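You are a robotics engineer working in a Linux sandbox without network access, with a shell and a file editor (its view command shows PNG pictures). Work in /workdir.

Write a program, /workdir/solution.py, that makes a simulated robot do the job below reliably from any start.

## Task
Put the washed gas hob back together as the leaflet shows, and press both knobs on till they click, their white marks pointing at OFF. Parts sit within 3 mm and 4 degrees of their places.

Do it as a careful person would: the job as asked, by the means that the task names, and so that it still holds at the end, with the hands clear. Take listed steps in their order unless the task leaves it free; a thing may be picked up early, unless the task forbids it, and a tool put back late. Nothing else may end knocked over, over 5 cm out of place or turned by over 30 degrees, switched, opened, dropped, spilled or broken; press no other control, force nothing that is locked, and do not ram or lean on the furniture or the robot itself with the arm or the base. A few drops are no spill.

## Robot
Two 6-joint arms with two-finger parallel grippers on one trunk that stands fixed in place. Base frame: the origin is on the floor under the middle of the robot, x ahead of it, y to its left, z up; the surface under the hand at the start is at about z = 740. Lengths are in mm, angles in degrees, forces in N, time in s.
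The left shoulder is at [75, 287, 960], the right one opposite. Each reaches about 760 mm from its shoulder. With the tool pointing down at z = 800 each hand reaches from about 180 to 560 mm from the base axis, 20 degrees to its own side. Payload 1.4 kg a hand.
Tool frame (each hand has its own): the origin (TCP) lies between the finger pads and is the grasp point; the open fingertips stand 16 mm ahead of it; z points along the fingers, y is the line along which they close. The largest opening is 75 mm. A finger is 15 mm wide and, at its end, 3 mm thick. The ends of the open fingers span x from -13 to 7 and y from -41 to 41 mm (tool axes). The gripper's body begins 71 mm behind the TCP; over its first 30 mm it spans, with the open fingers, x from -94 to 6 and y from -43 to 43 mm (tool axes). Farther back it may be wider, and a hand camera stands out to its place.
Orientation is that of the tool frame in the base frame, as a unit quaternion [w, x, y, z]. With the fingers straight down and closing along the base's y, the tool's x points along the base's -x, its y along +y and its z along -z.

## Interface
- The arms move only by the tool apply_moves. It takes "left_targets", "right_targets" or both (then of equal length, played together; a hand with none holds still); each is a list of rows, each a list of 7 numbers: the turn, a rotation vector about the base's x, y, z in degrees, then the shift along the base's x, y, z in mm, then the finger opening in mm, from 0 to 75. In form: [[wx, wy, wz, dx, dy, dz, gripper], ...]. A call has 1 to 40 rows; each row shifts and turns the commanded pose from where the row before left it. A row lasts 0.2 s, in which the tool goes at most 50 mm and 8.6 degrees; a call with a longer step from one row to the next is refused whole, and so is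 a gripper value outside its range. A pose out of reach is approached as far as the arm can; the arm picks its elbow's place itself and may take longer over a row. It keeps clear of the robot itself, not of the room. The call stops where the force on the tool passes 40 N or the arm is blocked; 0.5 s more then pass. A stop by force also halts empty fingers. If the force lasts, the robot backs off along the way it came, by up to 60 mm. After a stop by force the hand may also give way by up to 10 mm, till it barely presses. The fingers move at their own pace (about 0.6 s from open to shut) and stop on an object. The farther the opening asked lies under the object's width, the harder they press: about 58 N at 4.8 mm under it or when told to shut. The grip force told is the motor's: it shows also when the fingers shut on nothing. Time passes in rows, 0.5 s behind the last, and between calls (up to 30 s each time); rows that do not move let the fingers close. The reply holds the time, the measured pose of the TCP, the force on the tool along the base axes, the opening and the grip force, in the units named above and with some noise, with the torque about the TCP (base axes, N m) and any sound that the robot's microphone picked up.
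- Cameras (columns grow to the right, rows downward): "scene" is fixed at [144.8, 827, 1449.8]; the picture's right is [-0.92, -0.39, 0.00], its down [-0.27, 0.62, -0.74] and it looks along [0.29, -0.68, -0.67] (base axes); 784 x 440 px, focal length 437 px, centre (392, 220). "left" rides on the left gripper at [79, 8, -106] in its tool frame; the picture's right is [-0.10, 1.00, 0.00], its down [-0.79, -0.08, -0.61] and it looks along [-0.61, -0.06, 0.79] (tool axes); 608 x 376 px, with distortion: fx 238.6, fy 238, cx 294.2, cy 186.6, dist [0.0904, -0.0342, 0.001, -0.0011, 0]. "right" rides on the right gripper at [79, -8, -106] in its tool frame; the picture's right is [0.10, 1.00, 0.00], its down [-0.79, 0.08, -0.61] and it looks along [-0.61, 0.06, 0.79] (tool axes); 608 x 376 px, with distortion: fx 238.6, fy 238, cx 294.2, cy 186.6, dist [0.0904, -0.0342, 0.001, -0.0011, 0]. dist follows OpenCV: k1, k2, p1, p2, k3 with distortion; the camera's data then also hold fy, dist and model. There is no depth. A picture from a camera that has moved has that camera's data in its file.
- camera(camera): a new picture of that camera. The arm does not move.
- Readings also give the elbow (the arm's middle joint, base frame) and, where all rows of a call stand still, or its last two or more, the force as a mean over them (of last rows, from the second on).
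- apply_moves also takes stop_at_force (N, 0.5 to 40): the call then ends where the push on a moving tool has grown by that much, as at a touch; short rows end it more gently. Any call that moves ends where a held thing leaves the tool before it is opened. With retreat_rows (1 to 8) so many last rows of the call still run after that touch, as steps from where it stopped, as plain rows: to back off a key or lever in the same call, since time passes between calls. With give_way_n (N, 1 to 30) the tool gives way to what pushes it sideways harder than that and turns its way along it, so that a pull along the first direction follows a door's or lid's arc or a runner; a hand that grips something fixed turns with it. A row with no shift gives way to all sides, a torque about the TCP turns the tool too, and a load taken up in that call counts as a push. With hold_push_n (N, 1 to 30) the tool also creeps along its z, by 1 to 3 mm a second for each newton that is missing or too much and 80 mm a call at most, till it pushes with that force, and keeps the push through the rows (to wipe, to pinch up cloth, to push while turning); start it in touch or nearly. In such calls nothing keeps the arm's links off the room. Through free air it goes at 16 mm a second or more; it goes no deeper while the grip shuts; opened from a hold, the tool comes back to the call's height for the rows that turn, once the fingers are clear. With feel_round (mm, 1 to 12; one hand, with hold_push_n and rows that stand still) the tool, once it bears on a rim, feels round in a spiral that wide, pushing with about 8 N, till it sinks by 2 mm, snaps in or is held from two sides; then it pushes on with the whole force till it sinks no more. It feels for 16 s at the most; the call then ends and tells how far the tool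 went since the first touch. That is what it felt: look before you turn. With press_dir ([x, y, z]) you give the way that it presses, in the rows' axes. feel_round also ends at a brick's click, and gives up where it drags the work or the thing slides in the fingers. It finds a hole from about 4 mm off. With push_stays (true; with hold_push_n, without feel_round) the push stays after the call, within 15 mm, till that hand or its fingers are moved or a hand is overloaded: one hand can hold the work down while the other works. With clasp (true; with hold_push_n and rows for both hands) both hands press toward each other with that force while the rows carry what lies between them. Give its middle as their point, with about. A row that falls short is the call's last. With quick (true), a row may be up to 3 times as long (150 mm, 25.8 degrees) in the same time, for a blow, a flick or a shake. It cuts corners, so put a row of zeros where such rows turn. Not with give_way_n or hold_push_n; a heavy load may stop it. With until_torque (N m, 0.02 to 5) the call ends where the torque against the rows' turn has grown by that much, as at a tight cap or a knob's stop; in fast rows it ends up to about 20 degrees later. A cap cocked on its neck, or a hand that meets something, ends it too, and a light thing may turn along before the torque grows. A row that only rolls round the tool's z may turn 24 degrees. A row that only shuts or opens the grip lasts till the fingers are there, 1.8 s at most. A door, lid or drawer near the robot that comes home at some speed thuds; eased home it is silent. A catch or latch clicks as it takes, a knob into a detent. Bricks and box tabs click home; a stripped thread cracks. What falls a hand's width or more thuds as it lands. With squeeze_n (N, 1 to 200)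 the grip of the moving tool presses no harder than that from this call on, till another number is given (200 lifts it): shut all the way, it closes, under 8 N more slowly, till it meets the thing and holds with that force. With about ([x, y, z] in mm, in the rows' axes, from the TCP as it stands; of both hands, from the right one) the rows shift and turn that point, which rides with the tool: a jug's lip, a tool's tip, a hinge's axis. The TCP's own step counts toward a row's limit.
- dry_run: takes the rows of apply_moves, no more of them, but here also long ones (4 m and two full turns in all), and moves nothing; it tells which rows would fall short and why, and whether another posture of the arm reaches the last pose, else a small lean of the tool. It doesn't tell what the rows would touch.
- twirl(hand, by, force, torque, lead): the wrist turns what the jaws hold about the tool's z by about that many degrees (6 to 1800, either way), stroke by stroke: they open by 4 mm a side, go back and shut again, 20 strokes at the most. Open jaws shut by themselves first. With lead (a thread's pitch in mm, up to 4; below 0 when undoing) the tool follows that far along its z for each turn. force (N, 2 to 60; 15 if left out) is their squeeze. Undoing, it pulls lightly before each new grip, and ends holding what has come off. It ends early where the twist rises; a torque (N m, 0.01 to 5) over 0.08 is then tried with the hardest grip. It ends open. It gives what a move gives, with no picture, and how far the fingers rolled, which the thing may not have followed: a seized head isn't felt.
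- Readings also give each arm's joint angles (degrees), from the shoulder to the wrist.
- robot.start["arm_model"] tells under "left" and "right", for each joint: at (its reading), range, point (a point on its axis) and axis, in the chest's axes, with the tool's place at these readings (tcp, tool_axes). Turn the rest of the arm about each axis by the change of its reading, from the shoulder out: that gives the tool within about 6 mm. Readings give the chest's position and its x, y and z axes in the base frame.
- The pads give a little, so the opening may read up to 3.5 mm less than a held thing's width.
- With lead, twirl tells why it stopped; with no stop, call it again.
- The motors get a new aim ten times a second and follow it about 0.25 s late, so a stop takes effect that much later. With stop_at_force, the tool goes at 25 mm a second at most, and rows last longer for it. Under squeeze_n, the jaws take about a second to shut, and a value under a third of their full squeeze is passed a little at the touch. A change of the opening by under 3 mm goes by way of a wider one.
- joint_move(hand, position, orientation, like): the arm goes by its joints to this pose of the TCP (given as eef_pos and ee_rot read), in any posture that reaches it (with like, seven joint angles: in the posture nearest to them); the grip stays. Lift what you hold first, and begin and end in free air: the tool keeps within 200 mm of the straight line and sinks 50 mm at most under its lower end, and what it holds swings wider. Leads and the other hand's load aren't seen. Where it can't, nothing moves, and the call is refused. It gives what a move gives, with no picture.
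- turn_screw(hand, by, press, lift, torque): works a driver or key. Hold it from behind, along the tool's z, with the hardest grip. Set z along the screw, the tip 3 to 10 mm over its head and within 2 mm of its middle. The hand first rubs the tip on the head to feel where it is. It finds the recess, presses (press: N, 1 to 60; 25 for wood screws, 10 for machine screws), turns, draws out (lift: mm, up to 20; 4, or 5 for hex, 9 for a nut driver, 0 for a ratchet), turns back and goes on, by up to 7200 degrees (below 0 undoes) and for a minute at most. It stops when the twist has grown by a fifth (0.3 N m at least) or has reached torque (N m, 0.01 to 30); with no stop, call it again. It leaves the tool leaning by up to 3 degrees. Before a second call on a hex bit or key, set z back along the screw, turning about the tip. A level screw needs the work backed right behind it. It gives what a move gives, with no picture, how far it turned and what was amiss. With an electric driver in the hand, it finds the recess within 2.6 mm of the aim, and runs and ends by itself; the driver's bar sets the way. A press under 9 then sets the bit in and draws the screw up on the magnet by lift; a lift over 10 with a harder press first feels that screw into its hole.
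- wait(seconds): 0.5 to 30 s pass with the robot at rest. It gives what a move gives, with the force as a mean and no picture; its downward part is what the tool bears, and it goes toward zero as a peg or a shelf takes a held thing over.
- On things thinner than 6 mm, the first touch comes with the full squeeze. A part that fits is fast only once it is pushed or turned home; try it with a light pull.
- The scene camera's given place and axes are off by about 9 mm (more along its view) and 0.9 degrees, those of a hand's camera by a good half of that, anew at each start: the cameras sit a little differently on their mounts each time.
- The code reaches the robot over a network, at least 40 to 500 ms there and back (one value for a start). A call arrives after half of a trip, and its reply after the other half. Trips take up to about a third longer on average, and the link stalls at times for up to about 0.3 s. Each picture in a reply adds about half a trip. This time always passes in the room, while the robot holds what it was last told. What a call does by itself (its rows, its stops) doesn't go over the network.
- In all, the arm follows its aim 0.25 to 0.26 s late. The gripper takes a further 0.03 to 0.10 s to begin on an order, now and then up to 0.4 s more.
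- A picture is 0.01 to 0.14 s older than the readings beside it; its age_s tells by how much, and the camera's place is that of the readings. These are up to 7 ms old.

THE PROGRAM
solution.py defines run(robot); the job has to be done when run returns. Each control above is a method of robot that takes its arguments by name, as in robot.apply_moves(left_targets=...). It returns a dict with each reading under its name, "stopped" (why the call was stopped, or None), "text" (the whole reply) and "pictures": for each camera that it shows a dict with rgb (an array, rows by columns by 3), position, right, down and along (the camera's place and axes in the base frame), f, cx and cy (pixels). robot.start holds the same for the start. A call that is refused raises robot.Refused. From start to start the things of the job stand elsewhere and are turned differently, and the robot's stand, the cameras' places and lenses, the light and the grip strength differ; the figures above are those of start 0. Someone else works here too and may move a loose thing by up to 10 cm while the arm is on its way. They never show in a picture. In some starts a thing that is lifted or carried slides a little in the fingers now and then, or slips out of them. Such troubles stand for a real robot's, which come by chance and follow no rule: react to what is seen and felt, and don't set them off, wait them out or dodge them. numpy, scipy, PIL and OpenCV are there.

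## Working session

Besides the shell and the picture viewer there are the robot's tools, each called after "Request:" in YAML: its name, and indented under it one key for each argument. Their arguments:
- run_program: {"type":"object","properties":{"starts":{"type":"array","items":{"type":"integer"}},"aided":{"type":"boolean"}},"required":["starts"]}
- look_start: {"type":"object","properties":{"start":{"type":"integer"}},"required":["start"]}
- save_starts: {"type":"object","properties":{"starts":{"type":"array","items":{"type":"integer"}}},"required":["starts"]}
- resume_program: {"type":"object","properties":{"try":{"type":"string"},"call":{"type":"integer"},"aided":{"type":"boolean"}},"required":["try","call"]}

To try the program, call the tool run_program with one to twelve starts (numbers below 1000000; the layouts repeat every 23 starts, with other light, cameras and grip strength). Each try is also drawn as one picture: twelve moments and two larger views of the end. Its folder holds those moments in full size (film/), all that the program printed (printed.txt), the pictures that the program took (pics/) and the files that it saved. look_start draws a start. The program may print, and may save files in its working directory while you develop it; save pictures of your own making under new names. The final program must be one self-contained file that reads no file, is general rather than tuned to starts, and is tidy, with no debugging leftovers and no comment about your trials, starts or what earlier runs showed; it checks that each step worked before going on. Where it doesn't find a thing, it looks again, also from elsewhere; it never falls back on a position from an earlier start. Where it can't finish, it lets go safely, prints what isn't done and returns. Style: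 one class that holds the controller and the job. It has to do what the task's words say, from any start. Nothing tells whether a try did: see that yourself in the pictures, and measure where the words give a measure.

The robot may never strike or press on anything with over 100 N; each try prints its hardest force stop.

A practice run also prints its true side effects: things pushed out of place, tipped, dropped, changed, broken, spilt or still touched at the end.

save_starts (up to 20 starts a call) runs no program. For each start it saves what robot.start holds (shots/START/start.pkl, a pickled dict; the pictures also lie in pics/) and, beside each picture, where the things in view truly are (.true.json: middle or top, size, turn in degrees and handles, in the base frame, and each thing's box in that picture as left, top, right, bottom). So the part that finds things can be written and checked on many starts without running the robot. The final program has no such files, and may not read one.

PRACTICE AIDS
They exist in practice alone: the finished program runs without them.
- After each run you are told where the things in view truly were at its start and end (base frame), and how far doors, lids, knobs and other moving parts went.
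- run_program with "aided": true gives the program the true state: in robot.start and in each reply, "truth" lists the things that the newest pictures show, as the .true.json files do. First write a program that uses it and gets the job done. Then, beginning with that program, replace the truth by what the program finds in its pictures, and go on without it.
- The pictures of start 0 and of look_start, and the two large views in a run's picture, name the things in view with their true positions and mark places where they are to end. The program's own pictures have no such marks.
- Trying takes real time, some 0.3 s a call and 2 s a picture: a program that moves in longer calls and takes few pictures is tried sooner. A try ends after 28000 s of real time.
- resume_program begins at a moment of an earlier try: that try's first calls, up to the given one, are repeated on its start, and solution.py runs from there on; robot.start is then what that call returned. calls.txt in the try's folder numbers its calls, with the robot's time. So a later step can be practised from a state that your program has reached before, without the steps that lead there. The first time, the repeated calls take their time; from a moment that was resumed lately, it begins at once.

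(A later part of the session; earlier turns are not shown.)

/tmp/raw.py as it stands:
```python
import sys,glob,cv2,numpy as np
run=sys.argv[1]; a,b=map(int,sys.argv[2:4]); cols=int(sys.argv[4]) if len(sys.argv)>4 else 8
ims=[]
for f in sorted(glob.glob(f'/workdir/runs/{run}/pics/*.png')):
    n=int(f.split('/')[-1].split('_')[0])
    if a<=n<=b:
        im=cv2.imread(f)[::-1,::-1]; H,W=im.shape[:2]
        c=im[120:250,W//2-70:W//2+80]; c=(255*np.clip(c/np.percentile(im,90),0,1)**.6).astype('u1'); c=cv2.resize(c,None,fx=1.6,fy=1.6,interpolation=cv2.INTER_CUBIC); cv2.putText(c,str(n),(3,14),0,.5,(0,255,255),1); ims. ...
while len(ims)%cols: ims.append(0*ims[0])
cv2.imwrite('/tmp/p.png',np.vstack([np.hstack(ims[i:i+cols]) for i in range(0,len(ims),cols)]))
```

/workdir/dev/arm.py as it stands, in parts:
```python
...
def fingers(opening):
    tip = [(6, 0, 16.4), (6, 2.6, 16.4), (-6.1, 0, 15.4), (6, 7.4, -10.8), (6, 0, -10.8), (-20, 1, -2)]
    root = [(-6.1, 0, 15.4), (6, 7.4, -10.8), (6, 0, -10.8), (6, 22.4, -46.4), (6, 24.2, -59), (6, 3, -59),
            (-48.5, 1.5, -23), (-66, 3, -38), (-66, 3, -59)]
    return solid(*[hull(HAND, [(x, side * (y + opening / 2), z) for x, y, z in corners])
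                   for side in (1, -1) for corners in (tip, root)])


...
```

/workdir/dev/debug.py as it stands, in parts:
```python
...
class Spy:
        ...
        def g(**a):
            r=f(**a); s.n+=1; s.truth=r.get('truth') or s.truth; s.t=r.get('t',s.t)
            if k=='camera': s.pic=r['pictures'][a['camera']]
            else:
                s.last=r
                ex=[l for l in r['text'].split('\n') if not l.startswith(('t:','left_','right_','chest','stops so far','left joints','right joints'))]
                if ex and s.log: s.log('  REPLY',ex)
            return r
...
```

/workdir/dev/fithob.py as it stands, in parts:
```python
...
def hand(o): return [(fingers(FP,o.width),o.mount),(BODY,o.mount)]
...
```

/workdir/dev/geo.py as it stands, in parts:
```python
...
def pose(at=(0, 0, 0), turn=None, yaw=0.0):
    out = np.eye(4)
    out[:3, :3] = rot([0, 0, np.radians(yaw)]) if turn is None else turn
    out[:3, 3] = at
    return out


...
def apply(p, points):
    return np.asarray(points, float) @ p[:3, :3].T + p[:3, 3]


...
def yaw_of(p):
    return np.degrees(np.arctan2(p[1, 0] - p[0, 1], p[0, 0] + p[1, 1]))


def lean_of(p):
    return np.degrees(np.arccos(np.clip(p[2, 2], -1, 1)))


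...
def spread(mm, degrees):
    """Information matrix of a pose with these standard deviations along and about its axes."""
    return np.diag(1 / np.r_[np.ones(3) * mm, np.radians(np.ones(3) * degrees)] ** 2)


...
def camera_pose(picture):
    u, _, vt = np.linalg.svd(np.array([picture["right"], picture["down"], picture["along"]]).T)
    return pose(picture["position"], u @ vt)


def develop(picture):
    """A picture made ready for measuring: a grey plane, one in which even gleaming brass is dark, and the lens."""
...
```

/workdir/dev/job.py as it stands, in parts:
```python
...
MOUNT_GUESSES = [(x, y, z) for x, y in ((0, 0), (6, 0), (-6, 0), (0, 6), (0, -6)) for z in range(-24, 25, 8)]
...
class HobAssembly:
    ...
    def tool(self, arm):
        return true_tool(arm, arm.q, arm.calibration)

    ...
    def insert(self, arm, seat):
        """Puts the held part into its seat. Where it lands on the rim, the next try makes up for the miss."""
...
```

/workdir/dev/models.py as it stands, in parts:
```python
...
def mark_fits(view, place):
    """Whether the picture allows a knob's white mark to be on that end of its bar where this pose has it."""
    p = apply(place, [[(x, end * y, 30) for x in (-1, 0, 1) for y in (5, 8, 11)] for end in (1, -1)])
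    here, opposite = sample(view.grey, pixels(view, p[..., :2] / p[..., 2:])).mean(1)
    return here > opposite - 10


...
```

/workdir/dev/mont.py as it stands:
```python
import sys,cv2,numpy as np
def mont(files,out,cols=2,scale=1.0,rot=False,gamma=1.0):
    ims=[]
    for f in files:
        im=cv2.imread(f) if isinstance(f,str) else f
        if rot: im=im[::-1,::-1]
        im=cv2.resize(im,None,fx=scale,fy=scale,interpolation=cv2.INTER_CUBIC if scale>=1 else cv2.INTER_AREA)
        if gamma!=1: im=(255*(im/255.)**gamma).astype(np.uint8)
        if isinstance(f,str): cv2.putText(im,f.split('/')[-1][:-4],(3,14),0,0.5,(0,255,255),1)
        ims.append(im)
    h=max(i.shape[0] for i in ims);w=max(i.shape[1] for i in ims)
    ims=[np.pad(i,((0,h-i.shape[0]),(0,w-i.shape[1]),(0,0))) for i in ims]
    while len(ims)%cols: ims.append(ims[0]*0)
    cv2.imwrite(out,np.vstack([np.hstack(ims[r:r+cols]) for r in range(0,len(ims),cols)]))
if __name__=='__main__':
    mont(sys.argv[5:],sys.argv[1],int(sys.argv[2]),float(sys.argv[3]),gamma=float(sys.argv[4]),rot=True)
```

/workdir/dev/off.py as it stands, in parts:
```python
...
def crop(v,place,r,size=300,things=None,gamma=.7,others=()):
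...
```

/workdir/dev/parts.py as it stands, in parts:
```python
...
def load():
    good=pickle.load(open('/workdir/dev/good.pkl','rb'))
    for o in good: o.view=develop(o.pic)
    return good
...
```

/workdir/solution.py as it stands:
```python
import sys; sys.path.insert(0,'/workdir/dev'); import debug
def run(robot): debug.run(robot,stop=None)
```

View /tmp/p.png

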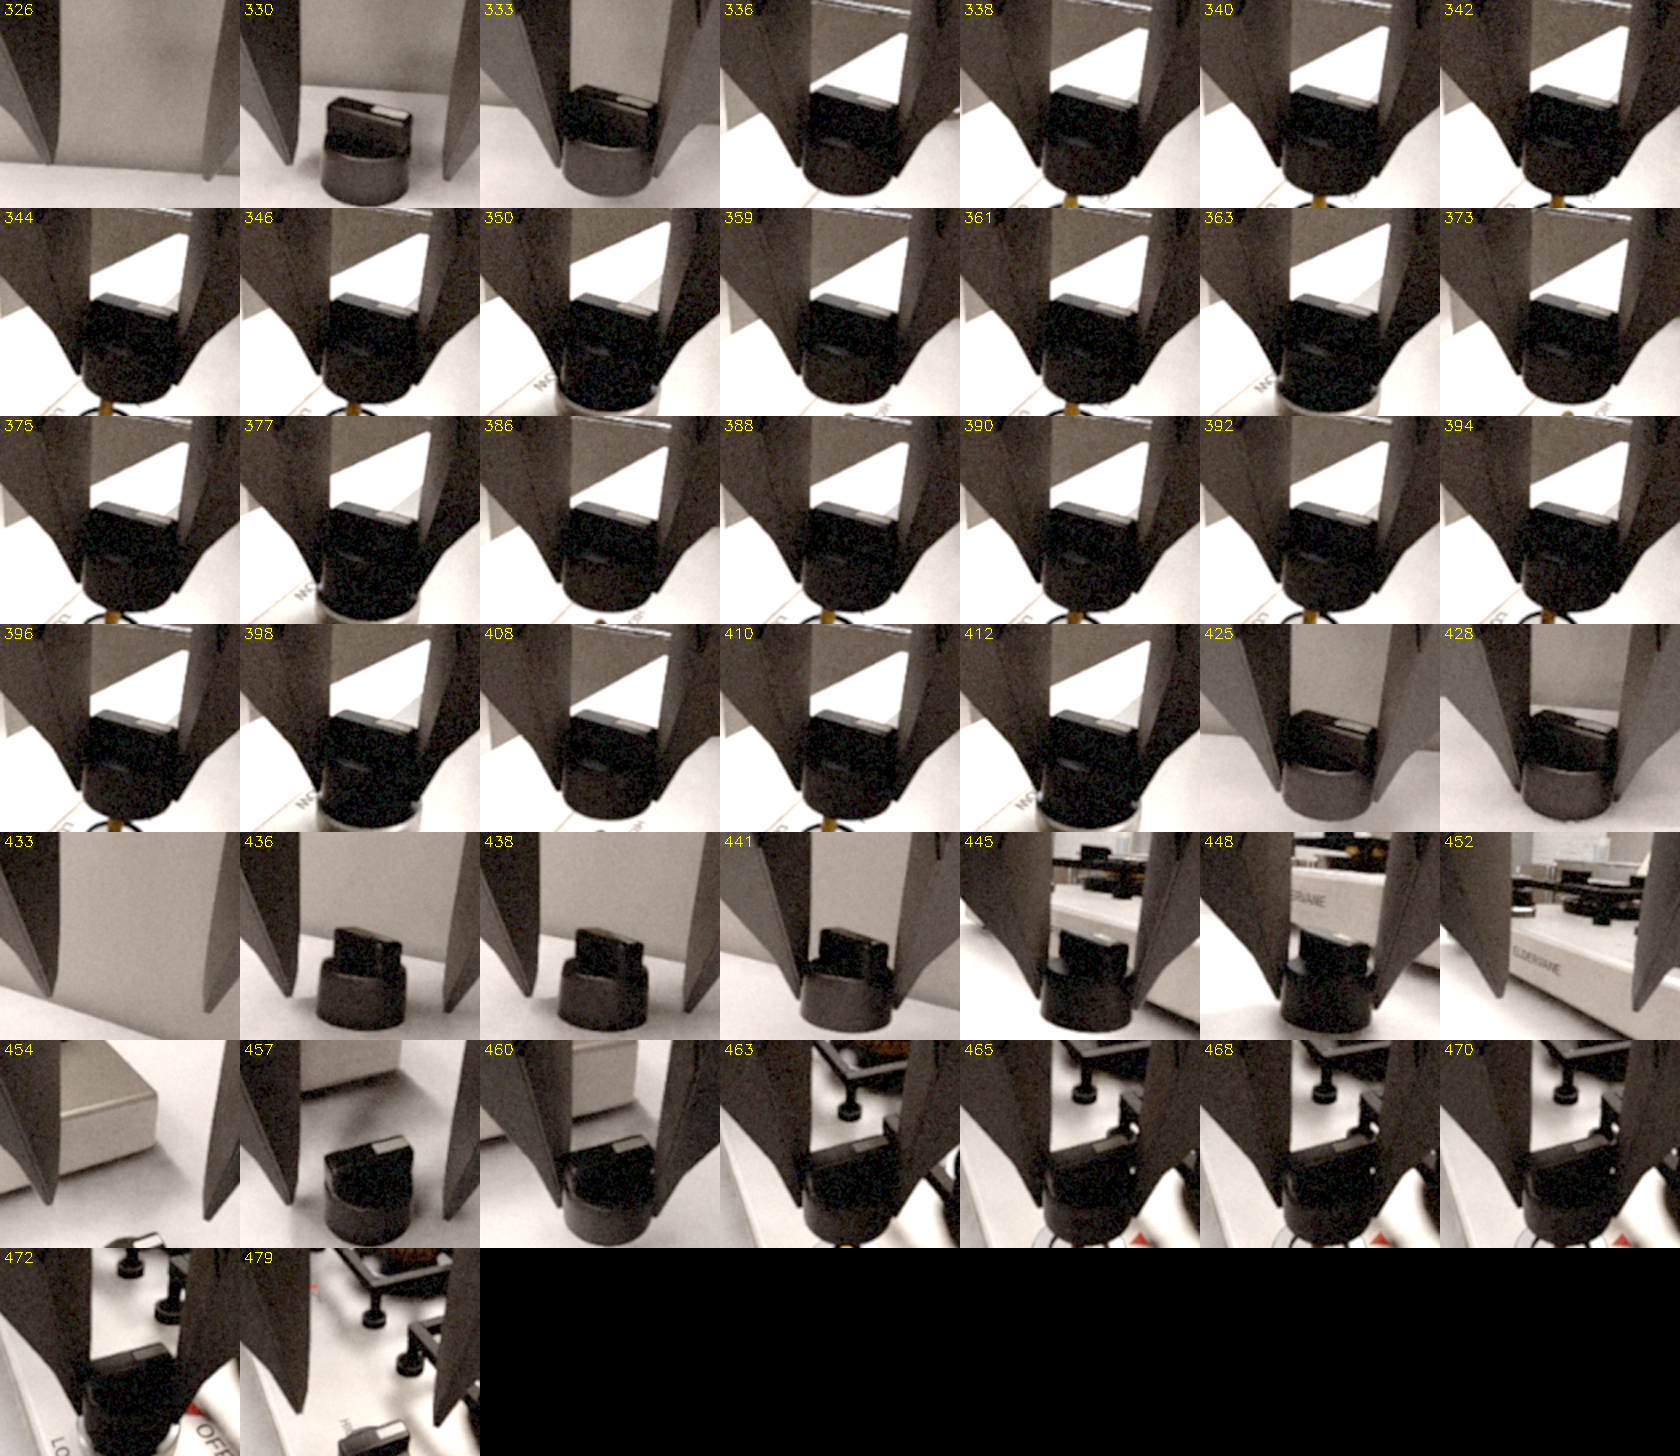

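```bash
cd /workdir; cat runs/045_start301/pics/350_right.json | head -c 900; echo; cat > /tmp/kn.py <<'E'
import sys,json,glob; sys.path.insert(0,'/workdir/dev')
from off import *
def raw(run,n):
    f=glob.glob(f'/workdir/runs/{run}/pics/%03d_*.png'%n)[0]; j=json.load(open(f[:-3]+'json')); rgb=cv2.imread(f)[...,::-1]
    v=develop({**j,'rgb':rgb}); v.j=j; v.n=n; v.read=camera_pose(j); return v
def mount(side): return pose((79,8*side,-106),np.linalg.qr(np.eye(3))[0]@np.array([[-.1*side,1,0],[-.79,-.08*side,-.61],[-.61,-.06*side,.79]]).T)
def tool_in(run,ns,side):
    m=mount(side); u,_,vt=np.linalg.svd(m[:3,:3]); m[:3,:3]=u@vt; best=[]
    for n in ns:
        v=raw(run,n); tries=[fit(v,fingers(75),inv(m),np.linalg.inv(np.diag([4,4,8,.01,.01,.01])**2),[(HAND_BODY,s)],(16,10,6,4,3,2),s) for s in (inv(m@pose(sh)) for sh in MOUNT_GUESSES)]
        b=max(tries,key=lambda f:f.share); best.append(b)
    return max(best,key=lambda f:f.share),m
if __name__=='__main__':
    run=sys.argv[1]; side=int(sys.argv[2]); b,m=tool_in(run,map(int,sys.argv[3].split(',')),side); T=b.place; print('fingers',b.share)
    ims=[]; last=None
    for n in map(int,sys.argv[4:]):
        v=raw(run,n); hand=[(fingers(31.5),T),(HAND_BODY,T)]; tool=v.read@inv(m)
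        # knob upright in the world, about at the pads
        R=tool[:3,:3].T; tries=[]
        for yaw in range(0,360,15):
          for dz in (-3,2):
            p=T@pose(PAD+R@[0,0,-12+dz],R@rot([0,0,np.radians(yaw)]))
            f=fit(v,KNOB,p,spread(4,(3,3,10)),hand,(8,5,3,2,2)); 
            if mark_fits(v,f.place): tries.append(f)
        f=max(tries,key=lambda f:f.share*f.count); g=inv(T)@f.place
        tips=apply(inv(g),[(x,s*15.75,z) for s in (1,-1) for x,z in ((6,16.4),(-6.1,15.4))])
        print(n,'share %.2f'%f.share,'tips z',tips[:,2],'knob in tool',g[:3,3],'lean %.1f'%lean_of(tool@g),'yaw %.1f'%yaw_of(tool@g),'z %.1f'%(tool@g)[2,3])
        ims.append(np.vstack([crop(v,f.place@pose((0,0,12)),35,260),crop(v,f.place@pose((0,0,12)),35,260,[(KNOB,f.place),hand[0]])]))
    cv2.imwrite('/tmp/p.png',np.hstack(ims))
E
python3 /tmp/kn.py 045_start301 -1 26,29,31 333 346 350 363 412 425 472
```

```text
{"position": [541.1, -272.6, 872.4], "right": [-0.9123, -0.4086, -0.0267], "down": [-0.1864, 0.3565, 0.9155], "along": [-0.3645, 0.8402, -0.4014], "f": 238.6, "cx": 294.2, "cy": 186.6, "fy": 238.0, "dist": [0.0904, -0.0342, 0.001, -0.0011, 0], "model": "radial", "age_s": 0.037}
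fingers 0.8532110091743119
333 share 0.97 tips z [1.38 7.66 1.89 8.17] knob in tool [ 2.44  0.13 19.99] lean 0.6 yaw 63.2 z 759.4
346 share 0.87 tips z [1.26 7.95 1.81 8.5 ] knob in tool [ 2.87  0.06 19.87] lean 0.9 yaw -95.4 z 822.8
350 share 0.78 tips z [-0.83  5.85 -1.55  5.13] knob in tool [ 8.14 -1.36 13.84] lean 0.1 yaw -96.5 z 801.4
363 share 0.66 tips z [0.9  7.47 0.77 7.34] knob in tool [ 4.31 -0.48 18.24] lean 2.3 yaw -94.8 z 799.7
412 share 0.64 tips z [0.8  7.48 0.65 7.32] knob in tool [ 4.71 -0.42 17.93] lean 2.8 yaw -95.8 z 800.1
425 share 0.99 tips z [1.86 8.19 1.95 8.28] knob in tool [ 2.46  0.11 20.31] lean 0.9 yaw 62.3 z 761.9
472 share 0.65 tips z [4.75 8.24 4.37 7.86] knob in tool [ 1.92  0.02 21.93] lean 2.1 yaw -91.4 z 797.3
```

View /tmp/p.png

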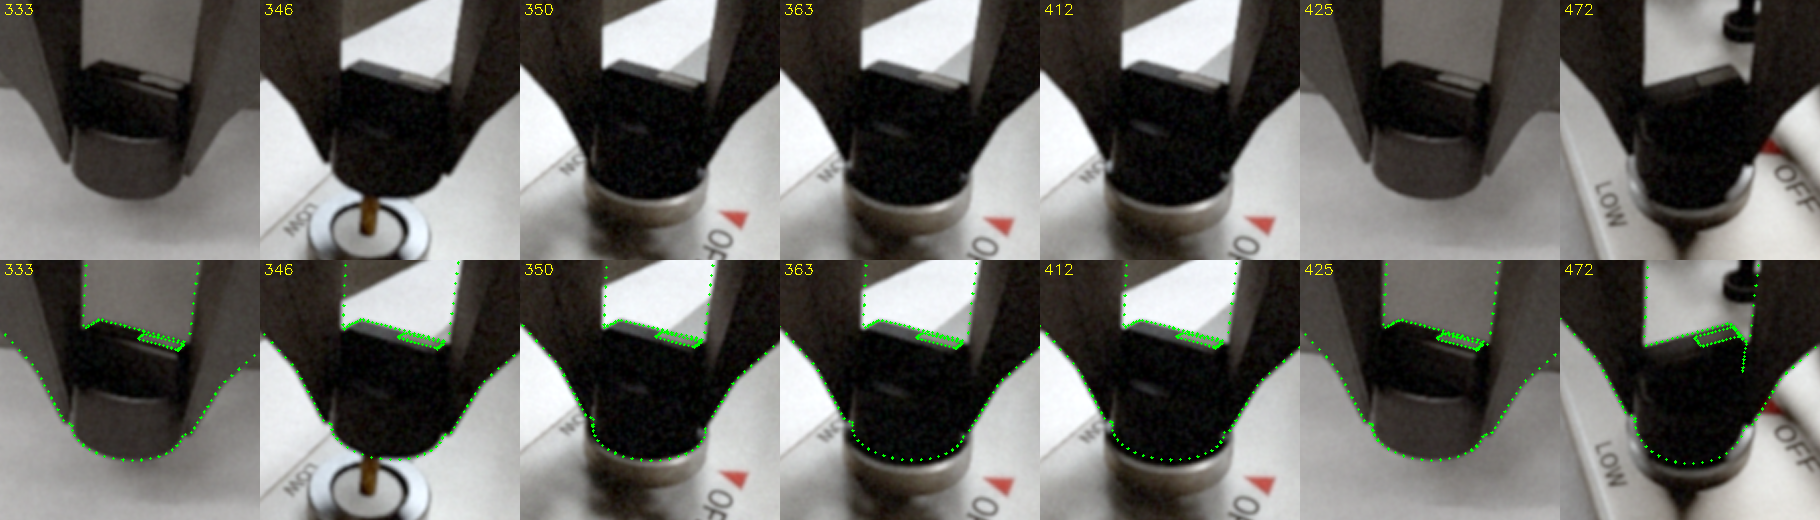

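```bash
cd /workdir; python3 - <<'E'
import pickle,glob
d=pickle.load(open(sorted(glob.glob('runs/046_start306/v/[0-9]*.pkl'))[-1],'rb')); print(str(d['truth'])[:1200])
E
python3 /tmp/raw.py 045_start306 150 330 9; python3 /tmp/raw.py 045_start304 330 480 9
```

```text
[{'name': 'gas hob', 'centre': [451.0, -33.0, 776.0], 'size': [380.0, 245.0, 73.0], 'yaw': -92.0, 'tilt': 0, 'foot_top_z': [740.0, 813.0]}, {'name': 'drip ring', 'centre': [488.0, 59.0, 798.0], 'size': [112.0, 112.0, 16.0], 'yaw': 34.0, 'tilt': 0, 'foot_top_z': [790.0, 806.0]}, {'name': 'large burner crown', 'centre': [487.0, 59.0, 811.0], 'size': [58.0, 58.0, 19.0], 'yaw': 41.0, 'tilt': 0, 'foot_top_z': [802.0, 821.0]}, {'name': 'large burner cap', 'centre': [487.0, 59.0, 822.0], 'size': [59.0, 59.0, 16.0], 'yaw': -9.0, 'tilt': 0, 'foot_top_z': [814.0, 830.0]}, {'name': 'pan support', 'centre': [488.0, 59.0, 815.0], 'size': [140.0, 140.0, 50.0], 'yaw': 88.0, 'tilt': 0, 'foot_top_z': [790.0, 840.0]}, {'name': 'knob bezel', 'centre': [359.0, -123.0, 794.0], 'size': [40.0, 40.0, 9.0], 'yaw': 32.0, 'tilt': 0, 'foot_top_z': [790.0, 799.0]}, {'name': 'drip ring', 'centre': [483.0, -126.0, 798.0], 'size': [112.0, 112.0, 16.0], 'yaw': -63.0, 'tilt': 0, 'foot_top_z': [790.0, 806.0]}, {'name': 'small burner crown', 'centre': [482.0, -127.0, 811.0], 'size': [44.0, 44.0, 19.0], 'yaw': 59.0, 'tilt': 0, 'foot_top_z': [802.0, 821.0]}, {'name': 'small burner cap', 'centre': [482.0, -127.0, 822.0]
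```

View /tmp/p.png

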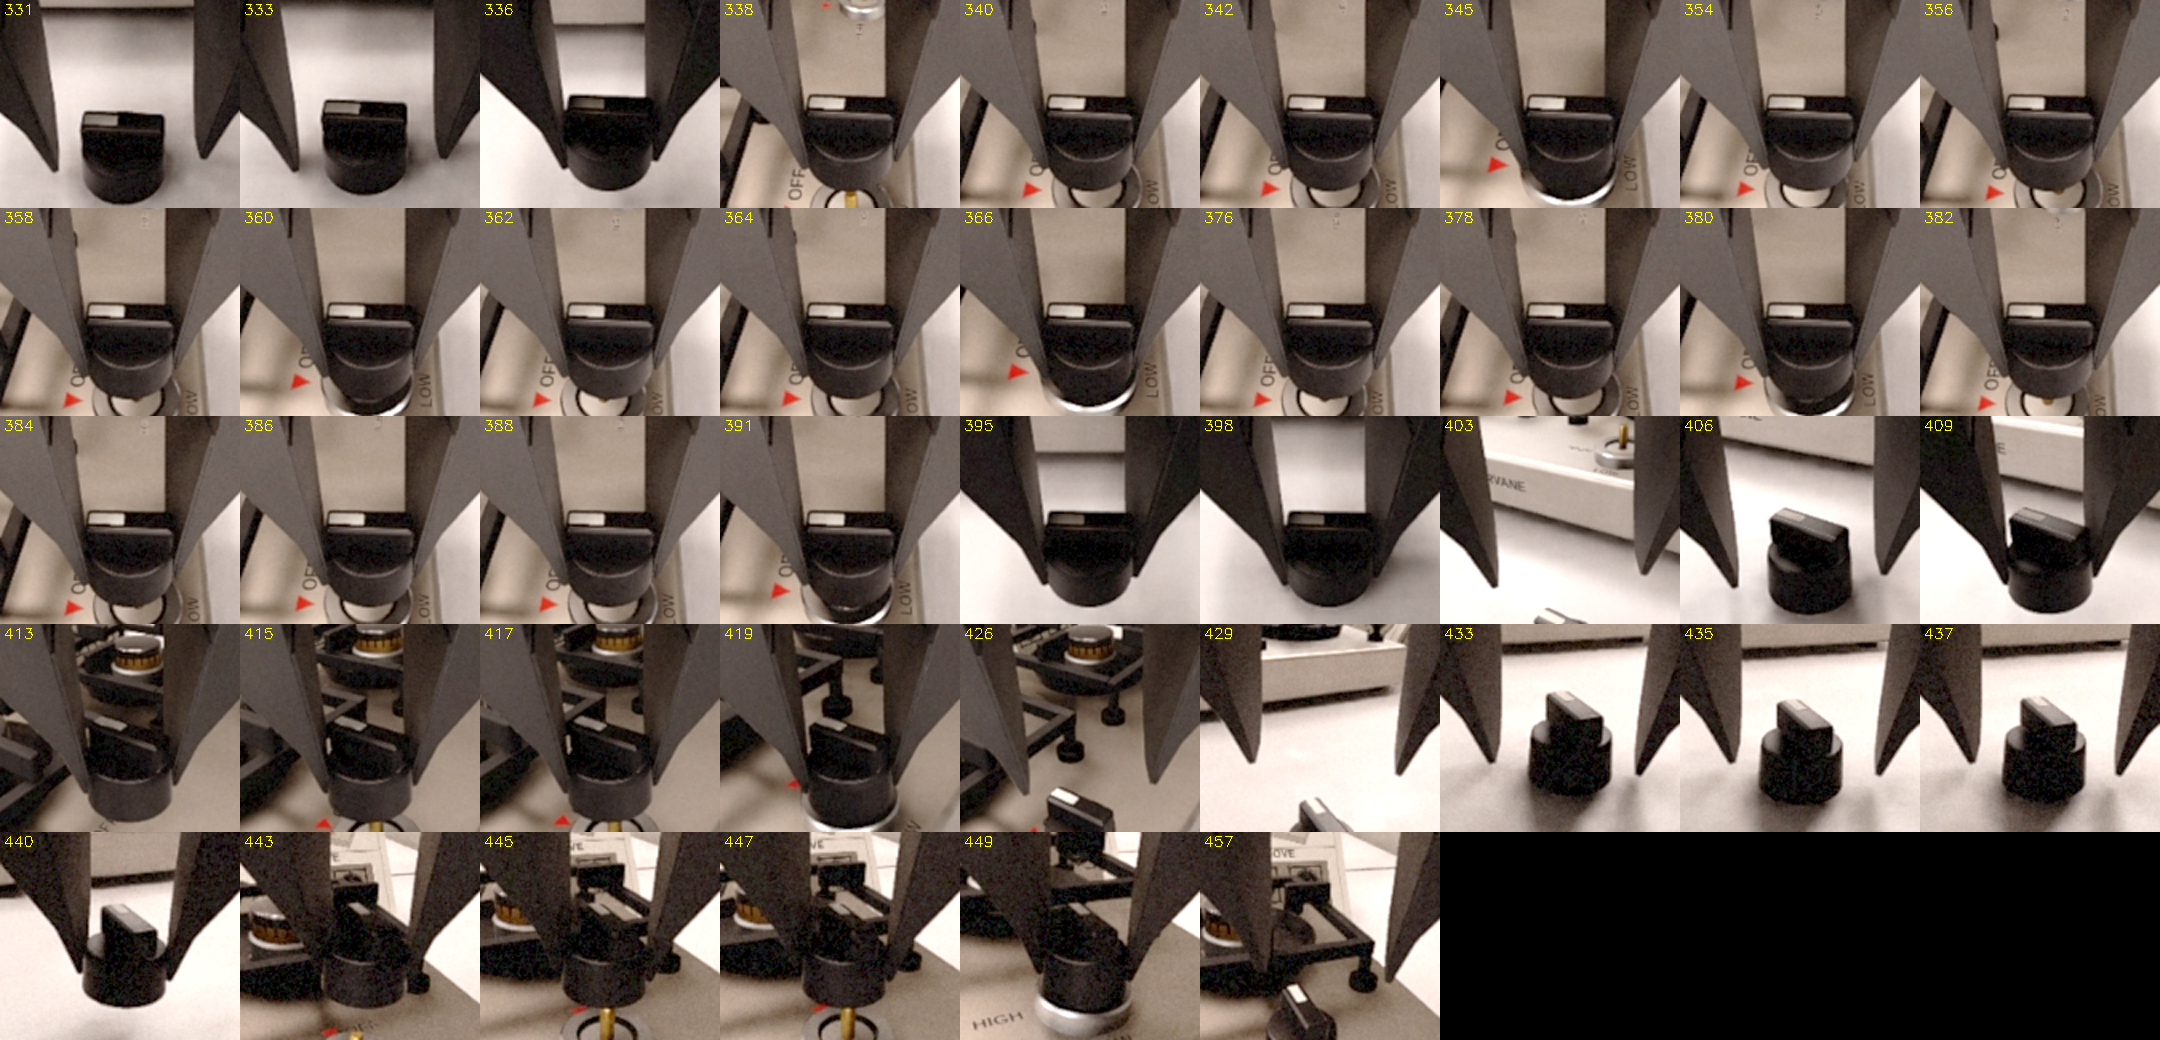

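```bash
cd /workdir; ls runs/045_start304/pics/*left.png | head -4; python3 /tmp/kn.py 045_start304 1 6,9,11 336 342 345 366 380 398 419; cat runs/045_start304/pics/345_left.json | head -c 300
```

```text
runs/045_start304/pics/000_left.png
runs/045_start304/pics/006_left.png
runs/045_start304/pics/009_left.png
runs/045_start304/pics/012_left.png
{"position": [498.8, 254.4, 919.4], "right": [0.9981, 0.0373, 0.0494], "down": [-0.0051, -0.7465, 0.6654], "along": [0.0616, -0.6643, -0.7448], "f": 238.6, "cx": 294.2, "cy": 186.6, "fy": 238.0, "dist": [0.0904, -0.0342, 0.001, -0.0011, 0], "model": "radial", "age_s": 0.014}Traceback (most recent call last):
  File "/tmp/kn.py", line 14, in <module>
    run=sys.argv[1]; side=int(sys.argv[2]); b,m=tool_in(run,map(int,sys.argv[3].split(',')),side); T=b.place; print('fingers',b.share)
                                                ~~~~~~~^^^^^^^^^^^^^^^^^^^^^^^^^^^^^^^^^^^^^^^^^^
  File "/tmp/kn.py", line 10, in tool_in
    v=raw(run,n); tries=[fit(v,fingers(75),inv(m),np.linalg.inv(np.diag([4,4,8,.01,.01,.01])**2),[(HAND_BODY,s)],(16,10,6,4,3,2),s) for s in (inv(m@pose(sh)) for sh in MOUNT_GUESSES)]
  File "/tmp/kn.py", line 4, in raw
    f=glob.glob(f'/workdir/runs/{run}/pics/%03d_*.png'%n)[0]; j=json.load(open(f[:-3]+'json')); rgb=cv2.imread(f)[...,::-1]
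      ~~~~~~~~~~~~~~~~~~~~~~~~~~~~~~~~~~~~~~~~~~~~~~~~~~~^^^
IndexError: list index out of range
```

View /tmp/p.png

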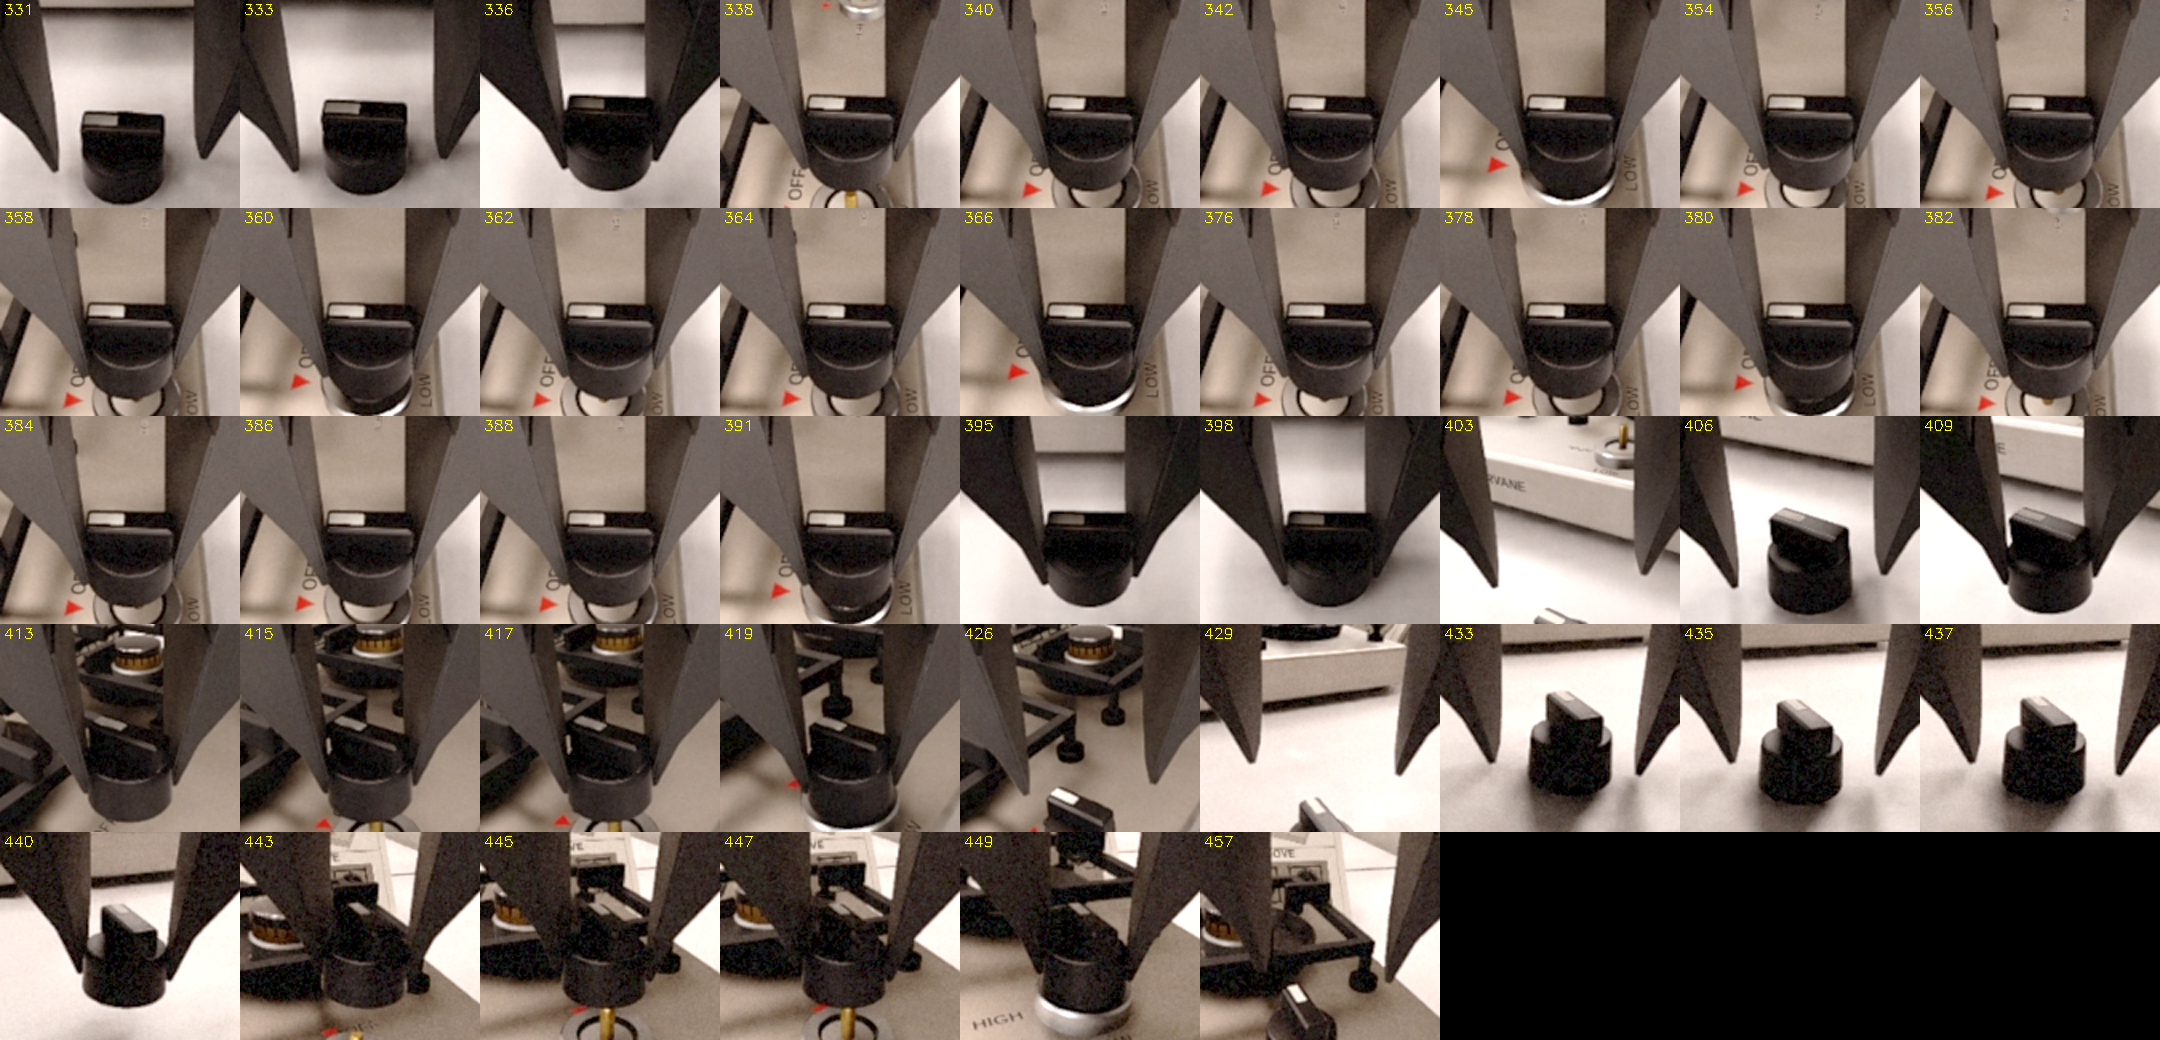

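```bash
cd /workdir; python3 /tmp/kn.py 045_start304 1 6,9,12 336 342 345 366 380 398 419
```

```text
fingers 0.8623853211009175
336 share 0.85 tips z [3.55 5.83 3.8  6.07] knob in tool [-1.03 -0.2  20.85] lean 1.2 yaw -3.9 z 761.0
342 share 0.94 tips z [1.69 3.63 1.71 3.65] knob in tool [-0.04 -0.34 18.58] lean 3.6 yaw -91.3 z 822.1
345 share 0.87 tips z [1.47 3.42 1.53 3.48] knob in tool [ 0.12 -0.31 18.37] lean 2.5 yaw -91.1 z 801.1
366 share 0.87 tips z [1.56 3.61 1.52 3.57] knob in tool [ 0.12 -0.38 18.46] lean 2.6 yaw -90.8 z 800.1
380 share 0.89 tips z [1.65 3.72 1.7  3.77] knob in tool [-0.02 -0.22 18.62] lean 3.5 yaw -90.8 z 811.7
398 share 0.87 tips z [3.72 6.16 4.07 6.5 ] knob in tool [-1.02 -0.13 21.17] lean 1.6 yaw -3.5 z 738.1
419 share 0.78 tips z [2.3  7.63 1.23 6.56] knob in tool [ 8.88 -0.68 17.15] lean 0.8 yaw -95.1 z 804.9
```

```bash
cd /workdir && cp dev/solution_v5.py solution.py && wc -l solution.py dev/*.py && ls runs | tail -5
```

```text
  1550 solution.py
   138 dev/arm.py
    12 dev/build.py
   122 dev/debug.py
     7 dev/ed.py
    36 dev/fitfinger.py
    11 dev/fitfinger2.py
    56 dev/fithob.py
    11 dev/fithob2.py
    32 dev/fitknob.py
   368 dev/geo.py
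   921 dev/job.py
   757 dev/job_before12.py
   886 dev/job_pre_tidy.py
    30 dev/kin.py
    49 dev/kincal.py
    36 dev/kincal2.py
   114 dev/models.py
    16 dev/mont.py
    24 dev/off.py
    40 dev/parts.py
    36 dev/plans.py
  1277 dev/solution_v1.py
  1321 dev/solution_v2.py
  1366 dev/solution_v3.py
  1533 dev/solution_v4.py
  1550 dev/solution_v5.py
    21 dev/survtest.py
    53 dev/util.py
 12373 total
045_start308
045_start309
046_start301
046_start304
046_start306
```

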